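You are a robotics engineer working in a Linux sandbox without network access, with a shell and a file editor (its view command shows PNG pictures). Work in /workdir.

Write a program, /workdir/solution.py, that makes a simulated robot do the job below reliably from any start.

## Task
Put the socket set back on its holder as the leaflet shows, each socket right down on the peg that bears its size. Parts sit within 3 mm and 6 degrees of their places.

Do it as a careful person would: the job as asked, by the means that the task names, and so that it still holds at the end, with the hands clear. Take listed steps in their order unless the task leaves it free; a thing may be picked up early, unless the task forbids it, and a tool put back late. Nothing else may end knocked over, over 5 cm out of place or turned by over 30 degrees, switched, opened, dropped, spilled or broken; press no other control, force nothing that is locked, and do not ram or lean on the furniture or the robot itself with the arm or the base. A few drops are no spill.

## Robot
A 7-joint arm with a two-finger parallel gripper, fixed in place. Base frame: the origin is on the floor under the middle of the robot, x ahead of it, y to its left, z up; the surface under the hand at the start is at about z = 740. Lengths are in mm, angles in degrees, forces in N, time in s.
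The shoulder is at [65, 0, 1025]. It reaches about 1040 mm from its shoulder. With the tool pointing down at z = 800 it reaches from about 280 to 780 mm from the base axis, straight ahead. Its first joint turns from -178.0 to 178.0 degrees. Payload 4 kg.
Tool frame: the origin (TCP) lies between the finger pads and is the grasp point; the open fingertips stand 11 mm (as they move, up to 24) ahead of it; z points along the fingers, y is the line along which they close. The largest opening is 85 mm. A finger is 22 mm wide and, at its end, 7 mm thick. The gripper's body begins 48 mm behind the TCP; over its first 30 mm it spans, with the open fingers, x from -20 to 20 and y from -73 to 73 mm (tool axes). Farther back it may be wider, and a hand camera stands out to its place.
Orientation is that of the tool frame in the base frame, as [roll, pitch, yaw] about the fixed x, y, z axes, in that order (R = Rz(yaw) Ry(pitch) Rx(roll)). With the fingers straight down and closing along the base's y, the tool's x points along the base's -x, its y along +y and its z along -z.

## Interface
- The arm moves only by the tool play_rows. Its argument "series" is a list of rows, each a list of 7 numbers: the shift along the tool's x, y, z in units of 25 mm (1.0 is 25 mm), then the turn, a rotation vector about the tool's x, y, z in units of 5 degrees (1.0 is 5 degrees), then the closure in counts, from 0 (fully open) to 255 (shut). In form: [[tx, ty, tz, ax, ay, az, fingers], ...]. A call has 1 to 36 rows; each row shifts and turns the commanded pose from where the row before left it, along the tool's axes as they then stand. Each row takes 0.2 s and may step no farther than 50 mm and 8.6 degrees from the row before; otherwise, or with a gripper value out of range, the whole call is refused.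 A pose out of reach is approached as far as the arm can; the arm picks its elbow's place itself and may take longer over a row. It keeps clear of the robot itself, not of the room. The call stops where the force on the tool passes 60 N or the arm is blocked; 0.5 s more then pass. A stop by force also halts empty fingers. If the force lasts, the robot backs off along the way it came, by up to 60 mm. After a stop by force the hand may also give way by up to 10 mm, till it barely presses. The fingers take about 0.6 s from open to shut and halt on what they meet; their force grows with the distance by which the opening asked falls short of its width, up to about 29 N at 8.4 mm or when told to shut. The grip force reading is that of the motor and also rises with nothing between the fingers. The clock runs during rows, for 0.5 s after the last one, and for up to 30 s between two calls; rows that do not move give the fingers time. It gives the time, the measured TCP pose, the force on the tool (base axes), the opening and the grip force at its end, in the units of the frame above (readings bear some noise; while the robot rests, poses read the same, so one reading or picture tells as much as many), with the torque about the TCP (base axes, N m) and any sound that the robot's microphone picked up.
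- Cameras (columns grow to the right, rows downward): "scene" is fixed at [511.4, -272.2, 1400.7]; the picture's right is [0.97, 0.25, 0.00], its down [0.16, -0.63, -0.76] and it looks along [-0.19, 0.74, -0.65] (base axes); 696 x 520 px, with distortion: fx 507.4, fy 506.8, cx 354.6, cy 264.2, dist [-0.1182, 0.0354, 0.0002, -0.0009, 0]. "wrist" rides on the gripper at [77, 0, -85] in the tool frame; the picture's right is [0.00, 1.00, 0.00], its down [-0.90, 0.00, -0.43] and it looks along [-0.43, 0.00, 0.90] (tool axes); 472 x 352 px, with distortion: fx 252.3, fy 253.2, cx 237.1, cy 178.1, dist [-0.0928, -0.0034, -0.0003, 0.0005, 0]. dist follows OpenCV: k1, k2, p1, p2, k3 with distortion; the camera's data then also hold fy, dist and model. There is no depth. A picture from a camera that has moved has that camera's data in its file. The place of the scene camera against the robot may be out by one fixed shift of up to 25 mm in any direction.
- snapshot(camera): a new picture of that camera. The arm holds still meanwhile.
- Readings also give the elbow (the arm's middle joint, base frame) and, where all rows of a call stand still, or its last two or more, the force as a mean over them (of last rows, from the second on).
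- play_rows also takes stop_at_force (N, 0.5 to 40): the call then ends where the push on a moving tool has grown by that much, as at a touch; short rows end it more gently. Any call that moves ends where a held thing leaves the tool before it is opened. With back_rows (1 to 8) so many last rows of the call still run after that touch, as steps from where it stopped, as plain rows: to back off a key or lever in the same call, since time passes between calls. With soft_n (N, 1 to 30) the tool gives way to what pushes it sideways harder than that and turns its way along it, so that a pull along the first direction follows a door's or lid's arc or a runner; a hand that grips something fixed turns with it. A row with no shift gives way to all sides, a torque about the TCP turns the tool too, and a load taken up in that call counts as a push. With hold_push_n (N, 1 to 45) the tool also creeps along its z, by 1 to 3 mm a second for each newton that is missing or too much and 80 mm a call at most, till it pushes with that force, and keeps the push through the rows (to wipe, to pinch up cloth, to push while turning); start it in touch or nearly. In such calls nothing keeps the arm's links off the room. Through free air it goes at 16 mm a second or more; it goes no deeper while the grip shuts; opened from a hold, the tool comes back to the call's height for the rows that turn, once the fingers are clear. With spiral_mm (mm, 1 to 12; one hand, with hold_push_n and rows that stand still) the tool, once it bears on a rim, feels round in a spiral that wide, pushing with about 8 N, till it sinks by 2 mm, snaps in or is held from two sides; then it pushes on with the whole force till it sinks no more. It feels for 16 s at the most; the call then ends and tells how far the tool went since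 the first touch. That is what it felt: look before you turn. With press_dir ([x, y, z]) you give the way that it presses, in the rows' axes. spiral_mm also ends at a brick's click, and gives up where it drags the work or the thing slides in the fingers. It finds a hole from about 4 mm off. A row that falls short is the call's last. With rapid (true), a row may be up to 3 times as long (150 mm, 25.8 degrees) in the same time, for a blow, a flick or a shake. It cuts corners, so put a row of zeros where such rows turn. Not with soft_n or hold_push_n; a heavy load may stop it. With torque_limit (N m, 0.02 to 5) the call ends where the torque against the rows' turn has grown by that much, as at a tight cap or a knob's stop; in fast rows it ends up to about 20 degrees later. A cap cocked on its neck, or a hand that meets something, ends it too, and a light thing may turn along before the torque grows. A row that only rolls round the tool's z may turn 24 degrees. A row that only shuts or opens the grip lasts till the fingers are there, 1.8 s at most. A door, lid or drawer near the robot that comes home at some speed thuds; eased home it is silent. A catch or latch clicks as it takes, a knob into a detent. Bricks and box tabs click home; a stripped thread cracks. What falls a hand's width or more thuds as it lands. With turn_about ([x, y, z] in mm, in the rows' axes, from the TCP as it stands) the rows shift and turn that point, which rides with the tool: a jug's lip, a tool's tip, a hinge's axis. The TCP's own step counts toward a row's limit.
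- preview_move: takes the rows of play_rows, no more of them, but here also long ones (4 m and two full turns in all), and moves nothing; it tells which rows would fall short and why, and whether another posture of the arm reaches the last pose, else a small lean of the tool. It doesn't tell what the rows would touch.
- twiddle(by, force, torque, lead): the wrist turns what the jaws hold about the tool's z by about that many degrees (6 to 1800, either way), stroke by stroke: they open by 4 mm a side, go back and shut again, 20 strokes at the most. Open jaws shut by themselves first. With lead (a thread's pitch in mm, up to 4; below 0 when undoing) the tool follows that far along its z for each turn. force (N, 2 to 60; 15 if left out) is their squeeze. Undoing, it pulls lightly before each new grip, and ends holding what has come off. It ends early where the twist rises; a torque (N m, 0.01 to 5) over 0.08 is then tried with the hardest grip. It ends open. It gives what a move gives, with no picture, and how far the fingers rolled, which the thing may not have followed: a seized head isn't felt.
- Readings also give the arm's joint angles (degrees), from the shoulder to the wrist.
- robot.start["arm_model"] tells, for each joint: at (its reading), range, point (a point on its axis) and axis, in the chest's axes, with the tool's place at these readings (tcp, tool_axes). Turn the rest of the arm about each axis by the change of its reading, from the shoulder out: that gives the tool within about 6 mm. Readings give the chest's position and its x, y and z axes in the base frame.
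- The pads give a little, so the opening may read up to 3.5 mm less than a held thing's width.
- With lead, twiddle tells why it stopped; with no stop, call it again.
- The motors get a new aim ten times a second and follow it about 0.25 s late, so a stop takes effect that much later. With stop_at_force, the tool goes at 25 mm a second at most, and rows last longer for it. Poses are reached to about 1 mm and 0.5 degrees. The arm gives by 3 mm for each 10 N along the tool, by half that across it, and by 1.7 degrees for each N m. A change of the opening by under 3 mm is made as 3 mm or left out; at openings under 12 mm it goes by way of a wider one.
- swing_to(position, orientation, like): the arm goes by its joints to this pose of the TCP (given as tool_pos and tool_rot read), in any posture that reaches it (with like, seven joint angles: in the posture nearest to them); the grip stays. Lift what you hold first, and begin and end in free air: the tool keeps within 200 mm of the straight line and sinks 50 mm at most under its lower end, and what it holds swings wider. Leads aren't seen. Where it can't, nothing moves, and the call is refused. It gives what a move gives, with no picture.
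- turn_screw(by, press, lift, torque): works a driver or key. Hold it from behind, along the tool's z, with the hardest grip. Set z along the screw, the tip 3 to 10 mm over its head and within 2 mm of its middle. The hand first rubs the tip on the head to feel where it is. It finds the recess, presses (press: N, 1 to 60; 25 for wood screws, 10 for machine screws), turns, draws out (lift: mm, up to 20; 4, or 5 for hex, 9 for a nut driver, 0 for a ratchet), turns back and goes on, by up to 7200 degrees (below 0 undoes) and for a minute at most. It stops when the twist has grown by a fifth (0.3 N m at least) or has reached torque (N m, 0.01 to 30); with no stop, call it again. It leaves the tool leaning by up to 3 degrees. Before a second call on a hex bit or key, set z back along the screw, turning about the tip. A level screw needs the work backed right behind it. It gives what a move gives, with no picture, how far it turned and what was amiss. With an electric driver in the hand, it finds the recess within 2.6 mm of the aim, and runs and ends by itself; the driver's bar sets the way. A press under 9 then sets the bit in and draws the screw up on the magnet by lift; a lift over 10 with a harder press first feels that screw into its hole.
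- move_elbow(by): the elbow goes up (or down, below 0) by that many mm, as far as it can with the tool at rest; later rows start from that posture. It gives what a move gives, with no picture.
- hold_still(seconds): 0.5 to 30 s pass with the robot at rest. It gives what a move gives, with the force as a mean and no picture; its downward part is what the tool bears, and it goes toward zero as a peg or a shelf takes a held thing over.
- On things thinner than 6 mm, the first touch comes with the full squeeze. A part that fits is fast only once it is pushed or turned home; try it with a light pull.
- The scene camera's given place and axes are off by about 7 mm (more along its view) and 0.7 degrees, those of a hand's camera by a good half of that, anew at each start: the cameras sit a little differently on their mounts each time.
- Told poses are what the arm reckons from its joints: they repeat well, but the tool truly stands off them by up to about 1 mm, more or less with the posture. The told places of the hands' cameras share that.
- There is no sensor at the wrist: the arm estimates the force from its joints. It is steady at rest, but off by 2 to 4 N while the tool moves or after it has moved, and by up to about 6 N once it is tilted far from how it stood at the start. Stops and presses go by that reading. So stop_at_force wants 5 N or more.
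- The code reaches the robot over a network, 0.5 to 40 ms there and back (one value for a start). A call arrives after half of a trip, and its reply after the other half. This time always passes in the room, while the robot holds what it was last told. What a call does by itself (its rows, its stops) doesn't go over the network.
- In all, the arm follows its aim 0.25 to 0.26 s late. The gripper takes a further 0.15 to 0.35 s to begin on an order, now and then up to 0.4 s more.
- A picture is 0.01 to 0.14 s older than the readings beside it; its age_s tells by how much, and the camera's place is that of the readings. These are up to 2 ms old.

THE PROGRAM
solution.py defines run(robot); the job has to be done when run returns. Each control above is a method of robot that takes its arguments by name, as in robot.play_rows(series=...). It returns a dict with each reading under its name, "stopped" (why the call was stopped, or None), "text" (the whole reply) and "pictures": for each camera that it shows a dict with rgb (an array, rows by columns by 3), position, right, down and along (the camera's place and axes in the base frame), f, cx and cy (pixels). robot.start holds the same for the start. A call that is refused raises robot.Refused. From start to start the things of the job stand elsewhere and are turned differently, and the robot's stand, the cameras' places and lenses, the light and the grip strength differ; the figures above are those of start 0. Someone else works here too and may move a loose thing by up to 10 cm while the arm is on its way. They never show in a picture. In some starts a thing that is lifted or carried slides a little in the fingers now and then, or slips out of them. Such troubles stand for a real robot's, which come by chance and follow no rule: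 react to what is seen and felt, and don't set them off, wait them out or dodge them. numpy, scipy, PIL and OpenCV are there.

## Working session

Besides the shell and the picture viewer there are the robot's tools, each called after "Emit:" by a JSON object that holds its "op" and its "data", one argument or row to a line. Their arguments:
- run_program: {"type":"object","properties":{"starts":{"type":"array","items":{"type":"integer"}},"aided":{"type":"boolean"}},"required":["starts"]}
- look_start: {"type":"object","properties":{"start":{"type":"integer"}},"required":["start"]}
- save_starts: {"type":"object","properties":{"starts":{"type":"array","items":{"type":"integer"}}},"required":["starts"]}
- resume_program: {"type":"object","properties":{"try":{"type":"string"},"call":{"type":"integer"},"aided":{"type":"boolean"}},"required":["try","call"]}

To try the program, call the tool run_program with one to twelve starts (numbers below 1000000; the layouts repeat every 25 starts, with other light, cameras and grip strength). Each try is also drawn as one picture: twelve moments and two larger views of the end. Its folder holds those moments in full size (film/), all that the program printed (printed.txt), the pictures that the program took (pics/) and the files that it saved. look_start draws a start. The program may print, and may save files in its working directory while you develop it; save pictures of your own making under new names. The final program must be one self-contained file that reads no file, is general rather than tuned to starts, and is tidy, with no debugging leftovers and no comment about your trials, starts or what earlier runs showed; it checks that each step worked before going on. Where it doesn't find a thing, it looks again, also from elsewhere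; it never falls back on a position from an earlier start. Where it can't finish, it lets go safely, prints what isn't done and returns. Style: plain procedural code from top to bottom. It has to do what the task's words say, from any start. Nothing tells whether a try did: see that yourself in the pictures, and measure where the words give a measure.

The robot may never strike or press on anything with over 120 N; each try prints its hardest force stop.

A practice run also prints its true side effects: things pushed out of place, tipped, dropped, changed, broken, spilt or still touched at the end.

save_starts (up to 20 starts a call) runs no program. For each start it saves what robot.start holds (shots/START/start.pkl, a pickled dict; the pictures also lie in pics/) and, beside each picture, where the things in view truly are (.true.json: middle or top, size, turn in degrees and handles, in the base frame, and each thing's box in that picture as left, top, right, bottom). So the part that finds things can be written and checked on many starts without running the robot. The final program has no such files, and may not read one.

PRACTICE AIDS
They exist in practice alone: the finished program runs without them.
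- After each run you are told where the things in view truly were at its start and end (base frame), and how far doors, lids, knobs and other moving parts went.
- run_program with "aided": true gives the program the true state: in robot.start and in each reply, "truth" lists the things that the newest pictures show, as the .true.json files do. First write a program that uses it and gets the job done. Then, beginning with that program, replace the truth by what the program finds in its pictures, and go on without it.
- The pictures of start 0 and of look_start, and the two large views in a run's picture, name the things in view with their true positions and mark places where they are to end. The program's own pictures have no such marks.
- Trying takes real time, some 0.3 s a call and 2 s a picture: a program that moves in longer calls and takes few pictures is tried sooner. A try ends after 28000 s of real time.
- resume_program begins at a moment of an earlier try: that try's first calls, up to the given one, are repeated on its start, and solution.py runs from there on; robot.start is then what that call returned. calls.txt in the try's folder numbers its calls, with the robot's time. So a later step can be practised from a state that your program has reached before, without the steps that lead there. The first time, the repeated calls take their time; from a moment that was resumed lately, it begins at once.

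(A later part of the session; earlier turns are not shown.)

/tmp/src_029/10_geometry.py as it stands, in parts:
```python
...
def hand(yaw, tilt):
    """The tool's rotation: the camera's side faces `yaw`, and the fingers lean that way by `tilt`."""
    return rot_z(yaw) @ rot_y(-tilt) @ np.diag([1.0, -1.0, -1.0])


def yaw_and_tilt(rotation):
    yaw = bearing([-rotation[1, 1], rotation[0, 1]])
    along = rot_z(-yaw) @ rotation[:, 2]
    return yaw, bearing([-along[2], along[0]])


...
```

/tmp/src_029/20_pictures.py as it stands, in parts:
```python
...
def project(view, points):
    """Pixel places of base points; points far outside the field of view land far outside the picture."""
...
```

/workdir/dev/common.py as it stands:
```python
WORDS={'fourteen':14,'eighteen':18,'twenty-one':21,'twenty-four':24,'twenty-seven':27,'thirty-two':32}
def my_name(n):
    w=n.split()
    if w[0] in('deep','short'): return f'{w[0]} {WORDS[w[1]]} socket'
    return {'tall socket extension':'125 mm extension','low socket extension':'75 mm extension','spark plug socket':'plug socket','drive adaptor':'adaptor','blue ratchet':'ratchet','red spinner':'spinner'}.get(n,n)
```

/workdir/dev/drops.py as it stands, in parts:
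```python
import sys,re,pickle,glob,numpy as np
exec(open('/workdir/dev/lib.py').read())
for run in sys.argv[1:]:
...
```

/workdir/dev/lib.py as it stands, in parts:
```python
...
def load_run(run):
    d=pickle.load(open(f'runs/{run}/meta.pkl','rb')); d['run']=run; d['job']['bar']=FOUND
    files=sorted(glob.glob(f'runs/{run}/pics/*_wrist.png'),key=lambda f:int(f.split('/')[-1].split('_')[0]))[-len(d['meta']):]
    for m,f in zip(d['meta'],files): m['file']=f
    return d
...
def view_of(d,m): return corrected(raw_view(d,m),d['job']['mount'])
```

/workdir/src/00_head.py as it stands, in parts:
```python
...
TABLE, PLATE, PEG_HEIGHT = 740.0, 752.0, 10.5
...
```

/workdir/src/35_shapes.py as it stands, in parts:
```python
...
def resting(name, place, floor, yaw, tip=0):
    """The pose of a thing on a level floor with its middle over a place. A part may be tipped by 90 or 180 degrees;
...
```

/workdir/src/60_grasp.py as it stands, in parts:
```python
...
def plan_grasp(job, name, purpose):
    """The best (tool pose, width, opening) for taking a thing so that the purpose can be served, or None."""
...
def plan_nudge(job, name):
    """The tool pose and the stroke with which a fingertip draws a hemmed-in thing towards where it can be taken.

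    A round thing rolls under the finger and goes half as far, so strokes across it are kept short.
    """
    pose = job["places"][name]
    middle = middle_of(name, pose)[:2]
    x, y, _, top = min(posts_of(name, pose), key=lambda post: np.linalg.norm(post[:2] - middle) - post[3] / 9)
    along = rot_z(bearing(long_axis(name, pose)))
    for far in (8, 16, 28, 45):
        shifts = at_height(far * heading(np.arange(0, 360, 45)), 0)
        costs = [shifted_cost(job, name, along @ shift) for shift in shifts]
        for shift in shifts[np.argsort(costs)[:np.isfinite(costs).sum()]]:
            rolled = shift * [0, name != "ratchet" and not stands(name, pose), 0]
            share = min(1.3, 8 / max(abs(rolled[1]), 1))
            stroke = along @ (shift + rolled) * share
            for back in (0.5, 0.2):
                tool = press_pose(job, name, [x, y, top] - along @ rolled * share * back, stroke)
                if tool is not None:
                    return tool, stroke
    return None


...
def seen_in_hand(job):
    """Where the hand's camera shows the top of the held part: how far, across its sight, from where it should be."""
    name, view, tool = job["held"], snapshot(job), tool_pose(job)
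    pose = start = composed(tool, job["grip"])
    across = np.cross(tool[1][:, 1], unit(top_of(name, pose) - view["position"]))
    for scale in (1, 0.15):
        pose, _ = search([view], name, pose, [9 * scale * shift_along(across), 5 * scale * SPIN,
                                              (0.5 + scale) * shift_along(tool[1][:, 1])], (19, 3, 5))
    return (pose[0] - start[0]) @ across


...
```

View /tmp/v.png

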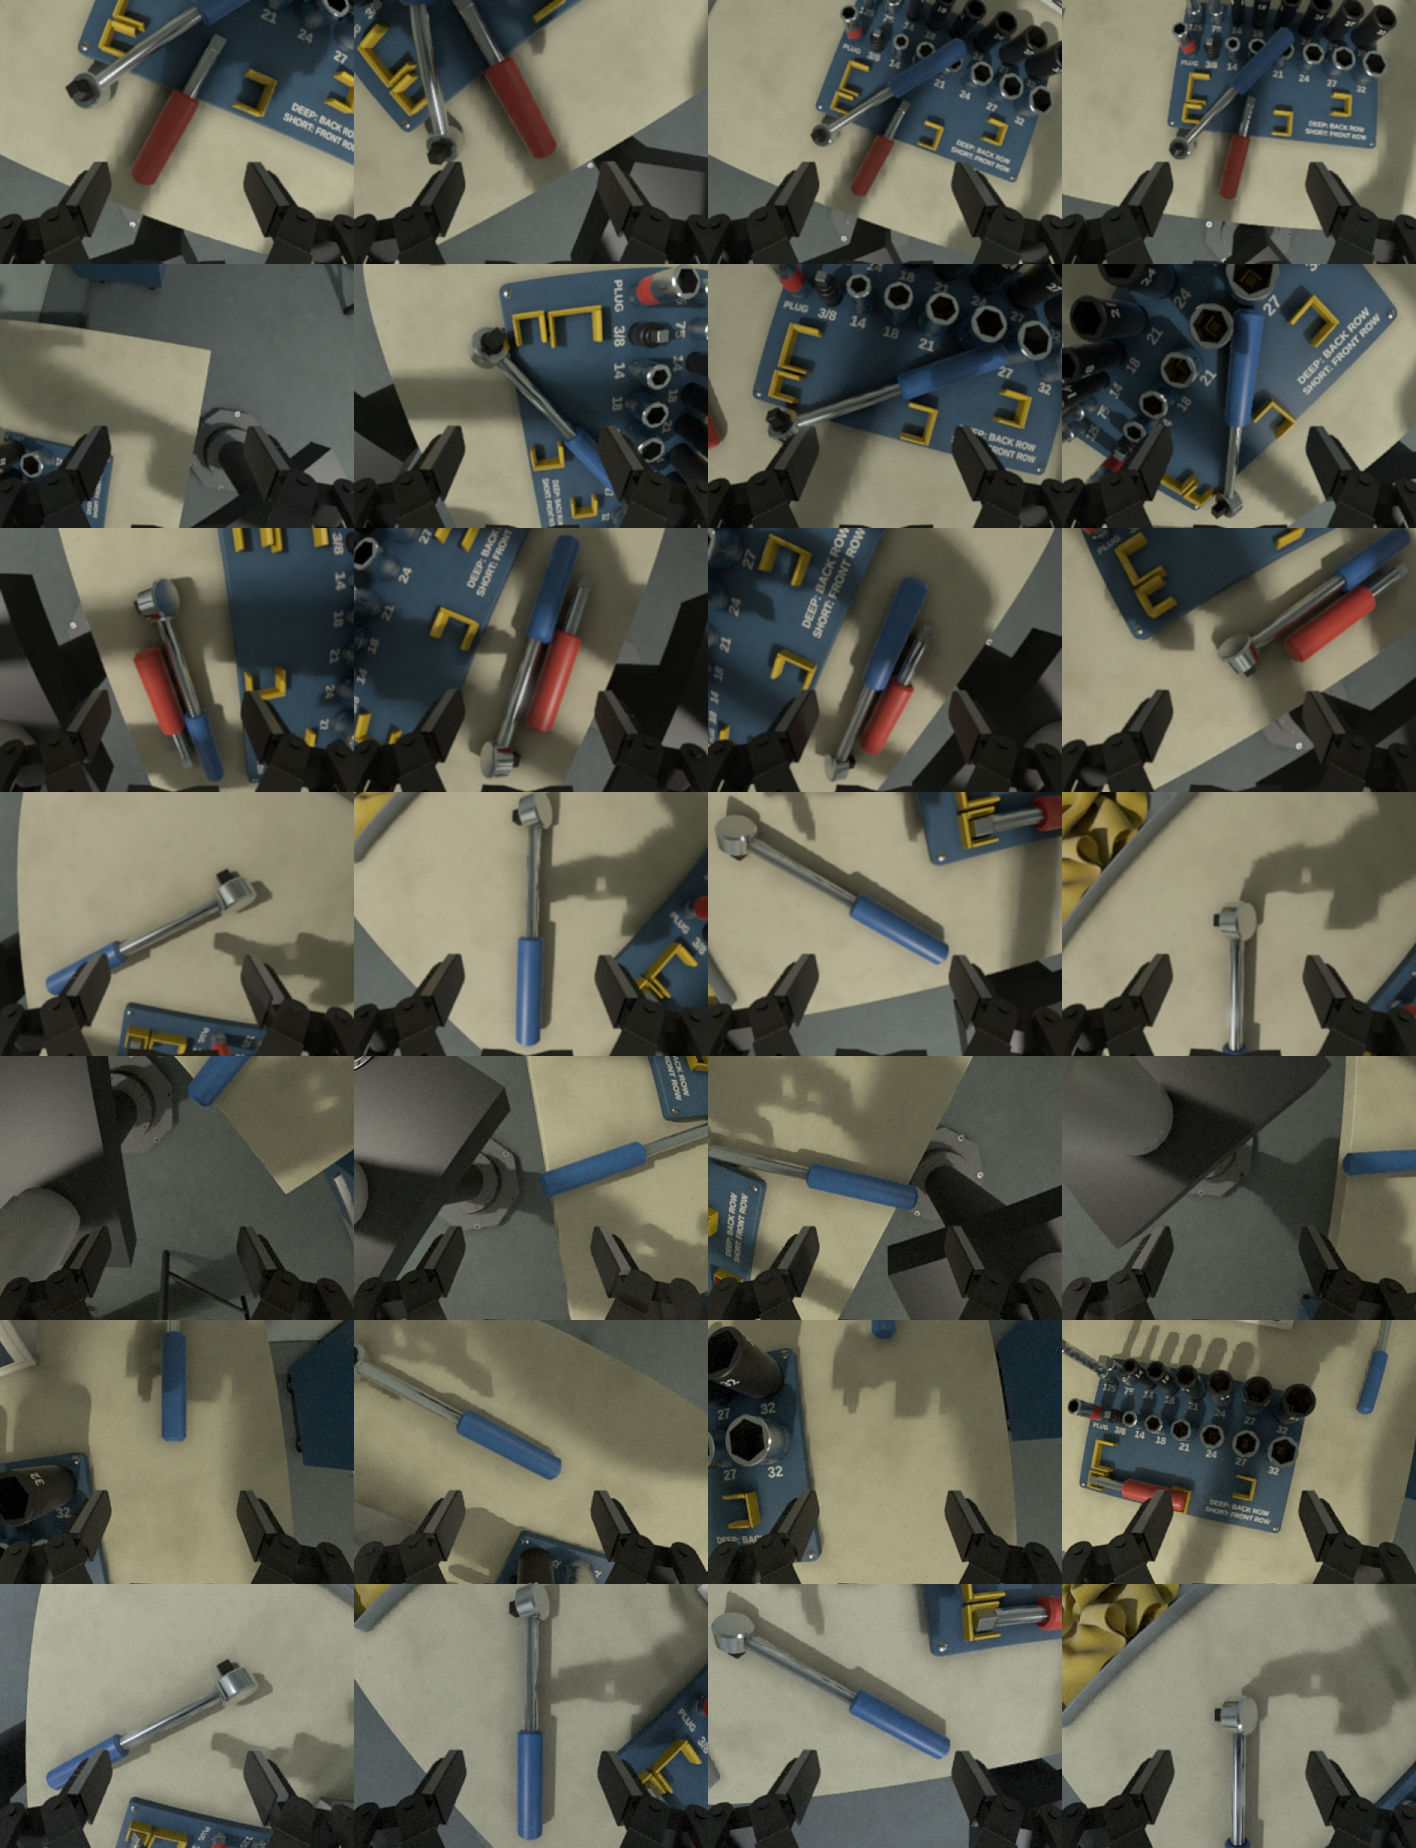

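```bash
cd /workdir && cp -r src /tmp/src_033 && cat > /tmp/r.py <<'E'
exec(open('dev/lib.py').read())
d=load_run('033_start27'); job=d['job']
ms=[m for m in d['meta'] if m['call']<=852][-2:]
for m in ms:
    v=view_of(d,m); print(v['position'],project(v,np.array([301,884,778.])))
m=ms[0]; job.update(places=m['places'],done=m['done'],held=None,tried=[])
for r in (883,920,950):
  job['places']['short 24 socket']=resting('short 24 socket',np.array([300.,r]),TABLE,20)
  for p in ('home','stand'):
    t=time.time(); plan=plan_grasp(job,'short 24 socket',p); print(r,p,plan and yaw_and_tilt(plan[0][1]),round(time.time()-t,1))
d=load_run('033_start28'); job=d['job']; m=[m for m in d['meta'] if m['call']>1125][0]
job.update(places=m['places'],done=m['done'],held=None,tried=[],aim=(np.array(m['reading']['tool_pos']),hand(0,0)))
print(plan_nudge(job,'ratchet'))
src=open('src/60_grasp.py').read().replace('- post[3] / 9)','- 4 * post[3])'); exec(src)
print(plan_nudge(job,'ratchet'))
E
python /tmp/r.py
```

```text
[258.79 806.69 910.77] [324.22 -49.86]
[294.99 796.97 910.58] [156.45 -50.6 ]
883 home (np.float64(72.5), np.float64(42.0)) 1.1
883 stand (np.float64(65.0), np.float64(42.0)) 1.1
920 home (np.float64(80.0), np.float64(55.0)) 0.9
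920 stand (np.float64(80.0), np.float64(55.0)) 1.2
950 home (np.float64(80.0), np.float64(55.0)) 0.6
950 stand (np.float64(72.5), np.float64(55.0)) 0.9
((array([339.69,  46.89, 786.19]), array([[-0.22, -0.97, -0.13],
       [-0.84,  0.26, -0.48],
       [ 0.5 ,  0.  , -0.87]])), array([20.72,  1.83,  0.  ]))
((array([338.27,  15.78, 790.24]), array([[ 0.,  1.,  0.],
       [ 1., -0.,  0.],
       [ 0.,  0., -1.]])), array([20.72,  1.83,  0.  ]))
```

```bash
cd /workdir; wc -l src/*.py; cat src/00_head.py src/10_geometry.py src/50_motion.py src/55_look.py
```

```text
   74 src/00_head.py
  122 src/10_geometry.py
   87 src/20_pictures.py
  111 src/30_holder.py
  160 src/35_shapes.py
  308 src/36_find.py
  117 src/40_room.py
  270 src/50_motion.py
  240 src/55_look.py
  321 src/60_grasp.py
   77 src/70_place.py
   77 src/90_run.py
 1964 total
"""Puts the socket set back on its holder, in the order of the leaflet.

Lengths are in mm and angles in degrees. A pose is (position, rotation matrix) of the tool in the base frame.
The dict `job` carries the robot, its last reading and all that has been found so far.
"""
import functools
import itertools

import cv2
import numpy as np
from scipy.ndimage import maximum_filter1d
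from scipy.optimize import least_squares, linear_sum_assignment
from scipy.sparse import csr_matrix
from scipy.sparse.csgraph import dijkstra
from scipy.spatial.transform import Rotation

# The arm and the hand.
SHOULDER = np.array([60.0, 0.0, 1025.0])
UPPER_ARM, FOREARM, WRIST_TO_TCP = 421.0, 314.4, 309.5
MAST = np.array([-73.0, 131.0])  # the stand's mast, from the shoulder
MOST_TURN = 88.0  # how far the first joint may turn towards the mast
CAMERA_AT = np.array([77.0, 0.0, -85.0])
CAMERA_LEAN = 25.5
OPEN, SHUT = 85.0, 0.0
CARRY_STEP = 12.0  # how far a carried thing goes in a row

# The holder. Its frame begins at the back left peg; u runs along the rows and v towards the leaflet.
TABLE, PLATE, PEG_HEIGHT = 740.0, 752.0, 10.5
PLATE_U, PLATE_V = (-23.0, 327.0), (-195.5, 35.0)
PEG_U = (0.0, 37.3, 72.45, 109.45, 149.5, 194.3, 243.0, 296.9)
BACK_ROW, FRONT_ROW = 0.0, -66.4
PEGS = np.array([(u, v) for v in (BACK_ROW, FRONT_ROW) for u in PEG_U])
PEG_CORNERS = np.array([(a * half, b * half, z) for a in (-1, 1) for b in (-1, 1)
                        for half, z in ((6.18, 0.0), (6.18, 7.9), (4.18, 10.4))])
CRADLE_HEIGHT = 14.0
CRADLE_WALLS = np.array([(u, v) for ends, sides in (((9, 37), (-110, -152.5)), ((242, 269.5), (-115.5, -147)),
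                                                     ((8, 32), (-160, -184)), ((148, 174), (-156, -188.5)))
                         for u in np.linspace(*ends, 8) for v in sides])

# The leaflet leans back from its lower edge.
LEAFLET_LEAN, LEAFLET_TOP, LEAFLET_WIDTH = 30.0, 1005.0, 420.0

# The stretch of bench that is searched, in the holder's frame, and the height allowed for other things on it.
BENCH_LOW, BENCH_HIGH = np.array([-340.0, -380.0]), np.array([600.0, 240.0])
CLUTTER_HEIGHT = 60.0
GRAIN = 1.25

# The upright parts, in the leaflet's order: kind, peg, diameter, height and the width of the hexagon or square on top.
SQUARE = 12.7
SIZES = ((14, 22), (18, 26), (21, 30), (24, 34), (27, 38), (32, 44))
PARTS = {name: dict(zip(("kind", "peg", "width", "height", "drive"), figures)) for name, *figures in (
    ("75 mm extension", "extension", 1, 23, 75, 12.5),
    ("125 mm extension", "extension", 0, 23, 125, 12.5),
    *((f"deep {size} socket", "deep", 2 + i, width, 66, size) for i, (size, width) in enumerate(SIZES)),
    ("adaptor", "adaptor", 9, 23, 40, 9.5),
    ("plug socket", "plug", 8, 23, 64, 16),
    *((f"short {size} socket", "short", 10 + i, width, 38, size) for i, (size, width) in enumerate(SIZES)))}

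# The two tools lie along their x, handle last: their rods (end, other end, radius), their place on the holder,
# the places where they may be gripped, and the colour channel in which the handle stands out, by how much.
TOOLS = {
    "ratchet": dict(rods=[((-110, 0, 0), (-110, 0, 19), 16.5), ((-93.5, 0, 13), (18.5, 0, 13), 6.7),
                          ((18.5, 0, 13), (121.5, 0, 13), 13), ((121.5, 0, 13), (126.5, 0, 13), 8)],
                    home=(139.6, -131.3), grips=(-12, -24, -36, 0, 33, -50), channel=2, tint=0.36),
    "spinner": dict(rods=[((-79.5, 0, 14.3), (-16.5, 0, 14.3), 7), ((-16.5, 0, 14.3), (75.5, 0, 14.3), 14.3),
                          ((75.5, 0, 14.3), (80, 0, 14.3), 9)],
                    home=(91.3, -172.0), grips=(5, 20, 35), channel=0, tint=0.4)}
RATCHET_DRIVE = np.array([(x, y, z) for x in (-113, -110, -107) for y in (-3, 0, 3) for z in (23, 27, 31)], float)
ORDER = [*PARTS, *TOOLS]

# The ways in which a fit may change a pose, and the least match of edges at which a thing counts as found.
SHIFT_X, SHIFT_Y, SHIFT_Z, SPIN = np.eye(7)[[0, 1, 2, 6]]
UP = np.array([0.0, 0.0, 1.0])
FOUND = 0.42


# ---------------------------------------------------------------- geometry

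def wrap(angle, period=360.0):
    return (angle + period / 2) % period - period / 2


def heading(angle):
    """The level unit vector (or vectors) at this angle."""
    return np.stack([np.cos(np.radians(angle)), np.sin(np.radians(angle))], -1)


def bearing(vector):
    return np.degrees(np.arctan2(vector[1], vector[0]))


def rot_z(angle):
    c, s = heading(angle)
    return np.array([[c, -s, 0], [s, c, 0], [0, 0, 1]])


def rot_y(angle):
    c, s = heading(angle)
    return np.array([[c, 0, s], [0, 1, 0], [-s, 0, c]])


def at_height(xy, z):
    xy = np.asarray(xy, float)
    return np.concatenate([xy, np.broadcast_to(np.asarray(z, float)[..., None], xy.shape[:-1] + (1,))], -1)


def from_frame(frame, points):
    """Base x, y of points given in a level frame (x, y, yaw)."""
    return np.asarray(points, float) @ rot_z(frame[2])[:2, :2].T + frame[:2]


def into_frame(frame, points):
    return (np.asarray(points, float)[..., :2] - frame[:2]) @ rot_z(frame[2])[:2, :2]


def hand(yaw, tilt):
    """The tool's rotation: the camera's side faces `yaw`, and the fingers lean that way by `tilt`."""
    return rot_z(yaw) @ rot_y(-tilt) @ np.diag([1.0, -1.0, -1.0])


def yaw_and_tilt(rotation):
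    yaw = bearing([-rotation[1, 1], rotation[0, 1]])
    along = rot_z(-yaw) @ rotation[:, 2]
    return yaw, bearing([-along[2], along[0]])


def raised(pose, by):
    return pose[0] + [0, 0, by], pose[1]


def composed(outer, inner):
    return outer[0] + outer[1] @ inner[0], outer[1] @ inner[1]


def inverse(pose):
    return -pose[1].T @ pose[0], pose[1].T


def difference(start, end):
    """The shift and the turn from one pose to another, in the first one's axes."""
    return start[1].T @ (end[0] - start[0]), Rotation.from_matrix(start[1].T @ end[1]).as_rotvec(degrees=True)


def turned(pose, pivot, angle):
    """The pose, turned about the vertical through a point."""
    return pivot + rot_z(angle) @ (pose[0] - pivot), rot_z(angle) @ pose[1]


def outwards(point):
    """The bearing of a point from the robot."""
    return bearing(point[:2] - SHOULDER[:2])


def wrist_of(pose):
    """The place of the wrist, from the shoulder."""
    return pose[0] - WRIST_TO_TCP * pose[1][:, 2] - SHOULDER


def posture(pose):
    """The joint angles that reach a pose with the elbow up, but aside where the mast is in its way."""
    wrist = wrist_of(pose)
    turn = min(bearing(wrist), MOST_TURN)
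    ahead = wrist[:2] @ heading(turn)
    share = (wrist @ wrist + UPPER_ARM ** 2 - FOREARM ** 2) / (2 * UPPER_ARM * np.hypot(ahead, wrist[2]))
    lean = bearing([wrist[2], ahead]) - np.degrees(np.arccos(np.clip(share, -1, 1)))
    upper_arm = rot_z(turn) @ rot_y(lean)
    x, y, z = wrist @ upper_arm - UPPER_ARM * UP
    twist, bend = -bearing([max(x, 1e-3), y]), bearing([z, np.hypot(x, y)])
    rest = (upper_arm @ rot_z(-twist) @ rot_y(bend)).T @ pose[1] @ rot_z(180)
    roll, nod = -bearing(rest[:2, 2]), np.degrees(np.arccos(np.clip(rest[2, 2], -1, 1)))
    if abs(roll) > 115 or nod < 6:
        roll = wrap(roll, 180)
    rest = rot_z(roll) @ rest
    return np.array([turn, lean, twist, bend, roll, bearing(rest[[2, 0], 2]), -bearing(rest[1, 1::-1])])


def pose_of(joints):
    """The pose that joint angles give."""
    upper_arm = rot_z(joints[0]) @ rot_y(joints[1])
    forearm = upper_arm @ rot_z(-joints[2]) @ rot_y(joints[3])
    tool = forearm @ rot_z(-joints[4]) @ rot_y(joints[5]) @ rot_z(180 - joints[6])
    return SHOULDER + UPPER_ARM * upper_arm[:, 2] + FOREARM * forearm[:, 2] + WRIST_TO_TCP * tool[:, 2], tool


def posture_near(pose, joints):
    """A posture that comes close to a pose while the links stay rolled much as they are in the one given."""
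    return least_squares(lambda q: np.r_[*difference(pose_of(q), pose), (q - joints) * [0, 0, 2, 0, 1, 0, 1]], joints).x


def joint_room(pose):
    """Degrees to spare at the joint that is nearest to the end of its working range."""
    joints = posture(pose)
    elbow = UPPER_ARM * heading(joints[1])[1] * heading(joints[0])
    to_mast = np.linalg.norm(np.linspace(elbow, wrist_of(pose)[:2], 8) - MAST, axis=1).min()
    return min(joints[1] - 2, 55 - abs(joints[2]), joints[3] - 14, 142 - joints[3], 113 - joints[5], joints[5] + 80,
               165 - abs(joints[6]), to_mast - 85)


# ---------------------------------------------------------------- moving

def tool_pose(job):
    reading = job["reading"]
    return (np.array(reading["tool_pos"], float),
            Rotation.from_euler("xyz", reading["tool_rot"], degrees=True).as_matrix())


def between(start, end, share):
    shift, turn = difference(start, end)
    return start[0] + start[1] @ shift * share, start[1] @ Rotation.from_rotvec(turn * share, degrees=True).as_matrix()


def line(start, end, step=40.0):
    """The poses of a straight move, a row apart, without the first."""
    shift, turn = difference(start, end)
    count = int(np.ceil(max(np.linalg.norm(shift) / step, np.linalg.norm(turn) / 7.5, 1e-6)))
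    return [between(start, end, (i + 1) / count) for i in range(count)]


def play(job, poses, **options):
    """Plays one call's rows through the poses. Tells whether it ran without a stop."""
    closure = float(np.clip(round((OPEN - job["opening"]) * 255 / OPEN), 0, 255))
    rows = [[*map(float, shift / 25), *map(float, turn / 5), closure]
            for shift, turn in map(difference, [job["aim"]] + poses, poses)]
    try:
        job["reading"] = job["robot"].play_rows(series=rows, **options)
    except job["robot"].Refused:
        return False
    job["aim"] = tool_pose(job) if job["reading"]["stopped"] else poses[-1]
    return not job["reading"]["stopped"]


def follow(job, poses, opening=None, **options):
    """Goes through the poses in free air. Tells whether the hand came to the last one."""
    if opening is not None:
        job["opening"] = opening
    for first in range(0, len(poses), 36):
        if not play(job, poses[first:first + 36], **options):
            return False
        shift, turn = difference(job["aim"], tool_pose(job))
        if np.linalg.norm(shift) > 12 or np.linalg.norm(turn) > 4:
            job["aim"] = tool_pose(job)
            return False
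    job["aim"] = between(job["aim"], tool_pose(job), 0.25)
    return True


def move(job, pose, opening=None, step=40.0, **options):
    return follow(job, line(job["aim"], pose, step), opening, **options)


def set_fingers(job, opening):
    """Opens or shuts the hand where it is."""
    job["opening"] = opening
    if not play(job, [job["aim"]]):
        play(job, [job["aim"]])


def within_reach(pose):
    """The pose, drawn towards the robot or pushed away from it as far as the elbow and the wrist need."""
    wrist = wrist_of(pose)
    radius = np.hypot(*wrist[:2])
    folded, stretched, upright = np.sqrt(np.maximum(
        np.array([268.0, 724.0, FOREARM]) ** 2 - (wrist[2] - np.array([0, 0, UPPER_ARM])) ** 2, 50 ** 2))
    allowed = np.clip(radius, max(folded, upright + 30), stretched)
    joints = posture((pose[0] + at_height(wrist[:2], 0) * (allowed / radius - 1), pose[1]))
    joints[5] = min(joints[5], 112.9)
    return pose_of(joints)


def column(pose, rise):
    """A pose and those straight above it, as far as the arm can keep to that."""
    return [pose] + [within_reach(raised(pose, by)) for by in np.linspace(0, rise, 1 + int(np.ceil(rise / 40)))[1:]]


def through(corners, step):
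    """The poses of straight moves from corner to corner, without the first."""
    return [pose for a, b in itertools.pairwise(corners) for pose in line(a, b, step)]


def joint_steps(start, end, step):
    """Postures from one to another, at most `step` apart in each joint, without the first."""
    return np.linspace(start, end, 2 + int(abs(end - start).max() / step))[1:]


def joints_now(job):
    return np.array(job["reading"]["joint angles"], float)


def swing(job, joints):
    """Goes by the joints to a posture in free air, or by rows where that is refused. Tells whether it came there."""
    goal = pose_of(joints)
    try:
        job["reading"] = job["robot"].swing_to(
            position=goal[0].tolist(), like=joints.tolist(),
            orientation=Rotation.from_matrix(goal[1]).as_euler("xyz", degrees=True).tolist())
    except job["robot"].Refused:
        return follow(job, through([job["aim"], *map(pose_of, joint_steps(joints_now(job), joints, 6))], 30))
    job["aim"] = tool_pose(job) if job["reading"]["stopped"] else goal
    return not job["reading"]["stopped"]


def route(job, goal, opening):
    """The columns of poses over the hand and over a goal, high enough to swing from the one to the other."""
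    points = hand_points(round(max(job["reading"]["opening"], opening) / 5) * 5)[::2]
    obstacles, start, floor = posts(job), job["aim"], ceiling(job)
    twist = joints_now(job) - posture(start)
    level, best, best_room = min(start[0][2], goal[0][2]), None, -np.inf
    while best is None or (best_room < 12 and level < 1130):
        up, down = (column(pose, max(0.0, level - pose[0][2])) for pose in (start, goal))
        across = [up[-1], *map(pose_of, joint_steps(posture(up[-1]) + twist, posture(down[-1]), 4))]
        room = min(min(clearance(job, spots, obstacles), spots[:, 2].min() - floor + 14)
                   for spots in (placed(points, pose) for pose in across))
        if room > best_room + 1:
            best, best_room = (up, down), room
        level += np.clip(14 - room, 10, 40)
    return best


def travel(job, goal, opening):
    """Takes the empty hand straight up as far as needed, across above all things and straight down to a pose.

    The way across is made by the joints, which keeps the elbow up and the wrist away from its stops.
    """
    up, down = route(job, goal, opening)
    if (len(up) > 1 or opening != job["opening"]) and not follow(job, through(up, 38) or up, opening):
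        return False
    if not all(swing(job, joints) for joints in joint_steps(joints_now(job), posture(down[-1]), 50)):
        return False
    return len(down) == 1 or follow(job, through(down[::-1], 38))


def cheapest_path(places, hazard):
    """The rows and columns of the path through a grid of places, from the middle of its first row to the middle of its
    last, that gathers the least hazard."""
    cells = np.arange(hazard.size).reshape(hazard.shape)
    a, b = np.concatenate([np.reshape(pair, (2, -1)) for pair in (
        (cells[:-1], cells[1:]), (cells[:, :-1], cells[:, 1:]),
        (cells[:-1, :-1], cells[1:, 1:]), (cells[:-1, 1:], cells[1:, :-1]))], 1)
    places = places.reshape(-1, 3)
    cost = (np.linalg.norm(places[a] - places[b], axis=1) + 1) * np.maximum(hazard.flat[a], hazard.flat[b])
< truncated lines 355-415 >
...t pushes with `force` or is `beyond` the pose, and eases
    off again. Gives how far above the pose the hand came to rest.

    Under load the arm yields sideways, so each step steers it back. With a pivot, the hand rocks about the vertical
    through it while the way down is hard.
    """
    at_rest, last, rocked = np.array(job["reading"]["ft_force"]), np.inf, 0
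    for _ in range(26):
        off, push = tool_pose(job)[0] - tool[0], job["reading"]["ft_force"] - at_rest
        stuck, last = last - off[2] < 0.3, off[2]
        rock = pivot is not None and stuck and push[2] > 8 and off[2] > 1.5 and rocked < 4
        if off[2] < -beyond or (stuck and push[2] > force - 1.5 and not rock):
            break
        down = np.clip((force - push[2]) / 2, 0, 3)
        aim = job["aim"][0] + np.r_[push[:2] / 8 - steer * off[:2], -down], tool[1]
        rocked += rock
        rocking = [turned(aim, pivot, side * (1 + 1.5 * rocked)) for side in (1, 1, 0, -1, -1)] if rock else []
        if not play(job, rocking + [aim]):
            break
    left = tool_pose(job)[0][2] - tool[0][2]
    move(job, (tool_pose(job)[0], tool[1]), step=8)
    return left


def look_out(job, turn):
    """Brings the hand high over the bench at a bearing from the robot, with the elbow up."""
    if job["aim"][0][2] < 1085:
        back_off(job, 1090 - job["aim"][0][2])
    swing(job, posture((at_height(SHOULDER[:2] + 430 * heading(turn), 1110), hand(turn, 25))))


def snapshot(job):
    view = prepared(job["robot"].snapshot(camera="wrist")["pictures"]["wrist"])
    return with_edges(corrected(view, job["mount"]), job["reading"]["opening"])


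def look_at(job, target, distance, lean=0.0, side=0.0):
    """Takes a picture of a point from this far. The line of sight leans by `lean`, and comes from the far side of
    the point as the robot sees it, turned by about `side`."""
    obstacles, points = posts(job), hand_points(OPEN)[::2]
    best, best_cost = None, np.inf
    for turn, tilt in itertools.product(sorted(range(-150, 151, 15), key=lambda a: abs(a - side)), range(-10, 46, 5)):
        off_axis = lean - CAMERA_LEAN + tilt
        cost = abs(off_axis) / 6 + abs(turn - side) / (4 if lean else 12)
        if not -21 <= off_axis <= 13 or cost >= best_cost:
            continue
        rotation = hand(outwards(target) + turn, tilt)
        back = at_height(heading(lean)[1] * heading(outwards(target) + turn), heading(lean)[0])
        wanted = target + distance * back - rotation @ CAMERA_AT
        rise = max(0.0, ceiling(job) - placed(points, (wanted, rotation))[:, 2].min())
        for extra in (0, 20, 40, 70, 100):
            pose = within_reach((wanted + back / back[2] * (rise + extra), rotation))
            if joint_room(pose) > 0 and clearance(job, placed(points, pose), obstacles) > 14:
                cost += (rise + extra) / 4 + np.linalg.norm(np.cross(pose[0] - wanted, back)) / 1.5
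                if cost < best_cost:
                    best, best_cost = pose, cost
                break
    if best is not None:
        travel(job, best, OPEN)
    return snapshot(job)


def look_from(job, target, distance, lean, direction):
    """Takes a picture of a point from the side that lies in a direction of the base frame."""
    side = wrap(direction - outwards(target))
    return look_at(job, target, distance, *((lean, side) if abs(side) < 100 else (-lean, wrap(side - 180))))


# ---------------------------------------------------------------- looking for things

def view_from_above(job, place, distance=350, lean=0.0, side=0.0):
    """A picture of a place on the bench, given in the holder's frame."""
    return look_at(job, at_height(from_frame(job["holder"], place), TABLE), distance, lean, side)


def scan_bench(job, shift=0.0):
    return [view_from_above(job, (u + shift, v - shift / 2))
            for i, u in enumerate((-230, -85, 60, 205, 350, 495)) for v in (-310, -150, 30)[::(-1) ** i]]


def locate_holder(job):
    """Finds the holder roughly: from the room's camera, else by looking round from high up."""
    frame = spot_holder(prepared(job["robot"].start["pictures"]["scene"]))
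    if frame is None:
        frame = spot_holder(prepared(job["robot"].snapshot(camera="scene")["pictures"]["scene"]))
    for turn in np.arange(5) * 35 - 30:
        if frame is not None:
            break
        look_out(job, turn)
        frame = spot_holder(snapshot(job))
    return frame


def find_missing(job, views, fallen):
    """Notes where the things are that have no known place, as far as the views show them."""
    for name in set(TOOLS) - set(job["places"]):
        pose = find_tool(job, views, name)
        if pose is not None:
            job["places"][name] = pose
    names = [name for name in PARTS if name not in job["places"]]
    if names:
        job["places"].update(find_parts(job, views, names, fallen))


def survey(job):
    """Measures the hand camera's mount, the holder and the bench, and finds the things. Tells whether it could."""
    look_out(job, outwards(job["aim"][0]))
    job["holder"] = locate_holder(job)
    if job["holder"] is None:
        return False
    job["leaflet"] = np.r_[from_frame(job["holder"], [150, 70]), job["holder"][2]], 350
    views = []
    for shift in (0, 50):
        for side, lean, distance in ((45, 25, 330), (120, 20, 300), (-120, 20, 300), (-45, 0, 300)):
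            views.append(view_from_above(job, (150 + shift, -50 - shift), distance, lean, side))
        views += scan_bench(job, shift)
        fit = next(filter(None, (calibrate(views, depth * np.eye(6)[2]) for depth in (0, 15, -15))), None)
        if fit is not None:
            job["holder"] = fit[1]
            true_views = [corrected(view, fit[0]) for view in views]
            if map_bench(job, true_views):
                job["mount"] = fit[0]
                find_missing(job, true_views, False)
                return True
    return False


def still_there(job, views, name):
    """Tells whether the views leave it likely that a thing is where it was last seen."""
    pose = job["places"][name]
    showing = views_of(views, top_of(name, pose), 3)
    if not showing:
        return True
    if stands(name, pose):
        return fit_standing(job, showing, name, pose, 2.4)[1] > 0.25
    return search(showing, name, pose, [2 * SHIFT_X, 2 * SHIFT_Y], 5)[1] > 0.25


def take_stock(job, near=None, views=()):
    """Looks round a point and over the whole bench for the things that are not where they were."""
    views = list(views)
    if near is not None:
        views += [view_from_above(job, np.clip(into_frame(job["holder"], near) + step, BENCH_LOW + 60,
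                                               BENCH_HIGH - [60, 180]), 290)
                  for step in ((0, 0), (90, 60), (90, -100), (-90, -100), (-90, 60))]
    job["scans"] += 1
    views += scan_bench(job, 35 * (job["scans"] % 3 - 1))
    for name in set(job["places"]) - job["done"]:
        if not still_there(job, views, name):
            del job["places"][name]
    find_missing(job, views, True)


def square_scores(views, pose):
    """How clearly the rim of the square at the bottom of a socket shows, for each of the three ways it can lie."""
    scores = []
    for turn in (0, 60, 120):
        rotation = pose[1] @ rot_z(turn)
        inner, rim = (placed(polygon(4, width, 12, 8)[0], (pose[0], rotation)) for width in (10.4, 12.7))
        directions = polygon(4, 10.4, 12, 8)[1] @ rotation.T
        scores.append(np.mean([np.nan_to_num(edge_strength(view, inner, directions) + np.mean(
            sample(view, view["tones"], rim) - sample(view, view["tones"], inner), -1)) for view in views]))
    return np.array(scores)


def measure_standing(job, name):
    """Close views of a standing part and its exact pose, which is None if that part does not stand there."""
    pose = job["places"][name]
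    views = [look_at(job, top_of(name, pose), 135, 25, side) for side in (45, -45)]
    pose, score = fit_standing(job, views, name, pose, 5, 9)
    if on_plate(job, pose[0]):
        pose, _ = search(views, name, pose, [3 * SHIFT_X, 3 * SHIFT_Y, 10 * SHIFT_Z], (7, 7, 11))
        pose, score = fit_standing(job, views, name, pose, 2)
    if score < 0.5 * FOUND:
        return views, None
    views.append(look_at(job, top_of(name, pose), 120, 0, -30))
    place, floor = pose[0][:2], top_of(name, pose)[2] - PARTS[name]["height"]
    expected = name, 180 * (pose[1][2, 2] < 0)
    rivals = {(other, 0) for other in set(PARTS) - job["done"]
              if abs(PARTS[other]["height"] - PARTS[name]["height"]) < 13} | {(name, 180 * is_socket(name)), expected}
    fits = {(other, tip): fit_standing(job, views, other, resting(other, place, floor, 0, tip), 1.6)
            for other, tip in rivals}
    other, tip = max(fits, key=lambda rival: fits[rival][1] + 0.08 * (rival == expected))
    pose, score = fits[other, tip]
    if score < job["bar"]:
        return views, None
    if other != name:
        job["places"][other] = pose
        return views, None
    for scale in (1, 0.4):
        pose, _ = search(views, name, pose, [0.6 * scale * SHIFT_X, 0.6 * scale * SHIFT_Y, 4 * scale * SPIN], 5)
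    if tip or not is_socket(name):
        return views, pose
    for side in (15, 60, -75):
        views.append(look_at(job, top_of(name, pose), 120, 0, side))
        scores = square_scores(views[2:], pose)
        if np.diff(np.sort(scores))[-1] > 0.35:
            break
    return views, (pose[0], pose[1] @ rot_z(60 * scores.argmax()))


def reversed_part(name, pose):
    """The pose of a part that lies in the same place, end for end."""
    return composed(pose, (PARTS[name]["height"] * UP, rot_y(180)))


def figures_score(views, name, pose):
    """How clearly a socket's size is written near its top, in white on black or in black on chrome."""
    kind, _, width, height, _ = PARTS[name].values()
    low, high, sign = (height - 15, height - 6, 1) if kind == "deep" else (height - 15.5, height - 7, -1)
    normals = at_height(heading(np.arange(0, 360, 4)), 0)
    bands = np.linspace([low - 6, low, high + 1], [low - 1.5, high, high + 3.5], 8, axis=1)
    points = placed(width / 2 * normals[:, None, None] + bands[..., None] * UP, pose)
    marks = []
    for view in views:
        below, on, above = sign * sample(view, view["tones"], points).mean((2, 3)).T
        facing = normals @ pose[1].T @ unit(view["position"] - middle_of(name, pose)) > 0.55
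        marks.append(np.where(facing, np.clip(on - np.maximum(below, above), 0, 0.4), np.nan))
    marks = np.array(marks)[:, np.isfinite(marks).sum(0) > 1]
    return np.nanmedian(marks, 0).sum() if marks.size else 0.0


def ends_score(views, name, pose):
    """How clearly the hexagon and the square of a lying socket show at the ends where the pose has them."""
    height, score = PARTS[name]["height"], 0.0
    for top in (True, False):
        points, directions = end_contour(name, top)
        turns = [pose[1] @ rot_z(turn) for turn in np.linspace(0, 60 if top else 90, 9)[1:]]
        facing = [view for view in views
                  if unit(view["position"] - placed(height * top * UP, pose)) @ pose[1][:, 2] * (2 * top - 1) > 0.3]
        score += max(sum(np.nan_to_num(edge_strength(view, placed(points, (pose[0], turn)), directions @ turn.T)).mean()
                         for view in facing) for turn in turns)
    return score


def blackness(job, views, points):
    """From 0 to 1: how much of what the views show at some points is black."""
    seen = np.exp([sample(view, view["tones"], points) for view in views]) - 15
    red, green, blue = seen[np.isfinite(seen[..., 0])].T
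    warm, bright = job["bench colour"]
    dark = np.clip(2.8 - (red + green + blue) / bright / 0.45, 0, 1)
    grey = np.clip(2.5 - 10 * abs((red - blue) / (red + blue + 10) - warm + 0.05), 0, 1)
    return dark @ grey / max(len(dark), 1)


def with_drive(job, views, pose):
    """The ratchet's pose, or that pose rolled onto a side if its black drive shows there more clearly than on top."""
    rolls = Rotation.from_euler("x", [[0], [-90], [90]], degrees=True).as_matrix()
    return max((composed(pose, (13 * (UP - roll[:, 2]), roll)) for roll in rolls),
               key=lambda each: blackness(job, views, placed(RATCHET_DRIVE, each)) + 0.05 * each[1][2, 2])


def measure_lying(job, name):
    """Close views of a lying thing and its exact pose, which is None if it does not lie there."""
    pose = job["places"][name]
    middle, along = middle_of(name, pose), long_axis(name, pose)
    if name in TOOLS:
        views = [look_at(job, middle + shift * along, 190, lean, side)
                 for shift, lean, side in ((-50, 20, 60), (0, 0, 0), (50, 20, -60))]
    else:
        views = [look_from(job, middle, 150, lean, bearing(along) + side)
                 for lean, side in ((40, 0), (25, 90), (40, 180), (25, 270))]
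    rolled, _ = search(views, name, pose, [20 * shift_along(unit(np.cross(UP, along)))], 21)
    turns = range(0, 360, 360 if name in TOOLS else 90 if is_stubby(name) else 180)
    pose, score = max((settle_lying(job, views, name, middle_of(name, rolled)[:2], bearing(along) + turn, 6)
                       for turn in turns), key=lambda fit: fit[1])
    if score < job["bar"]:
        return views, None
    if is_socket(name):
        pose = max(pose, reversed_part(name, pose),
                   key=lambda each: ends_score(views, name, each) + figures_score(views, name, each) / 2)
    if name == "ratchet":
        views.append(look_at(job, placed(RATCHET_DRIVE.mean(0), pose), 170))
        pose = with_drive(job, views, pose)
    return views, pose


def measure(job, name):
    return (measure_standing if stands(name, job["places"][name]) else measure_lying)(job, name)


def inspect(job, name):
    """Measures a thing from close by and checks those round it and along its way. Tells whether it was found.

    The thing has to be somewhere, so each fresh search is content with a weaker match.
    """
    for share in np.linspace(1, 0.6, 6):
        job["bar"] = share * FOUND
        if name not in job["places"]:
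            take_stock(job)
            continue
        views, pose = measure(job, name)
        if pose is None:
            take_stock(job, job["places"].pop(name)[0], views)
            continue
        job["places"][name] = pose
        aims = (pose[0] + 2 * home(job, name)[0]) / 3, middle_of(name, pose)
        wide = [look_at(job, aim, 300) for aim in aims]
        moved = [other for other, place in job["places"].items()
                 if other not in job["done"] and np.linalg.norm(place[0] - aims, axis=1).min() < 220
                 and not still_there(job, wide if other == name else wide + views, other)]
        if moved:
            take_stock(job, job["places"][moved[0]][0], wide)
        if job["places"].get(name) is pose:
            return True
    return False
```

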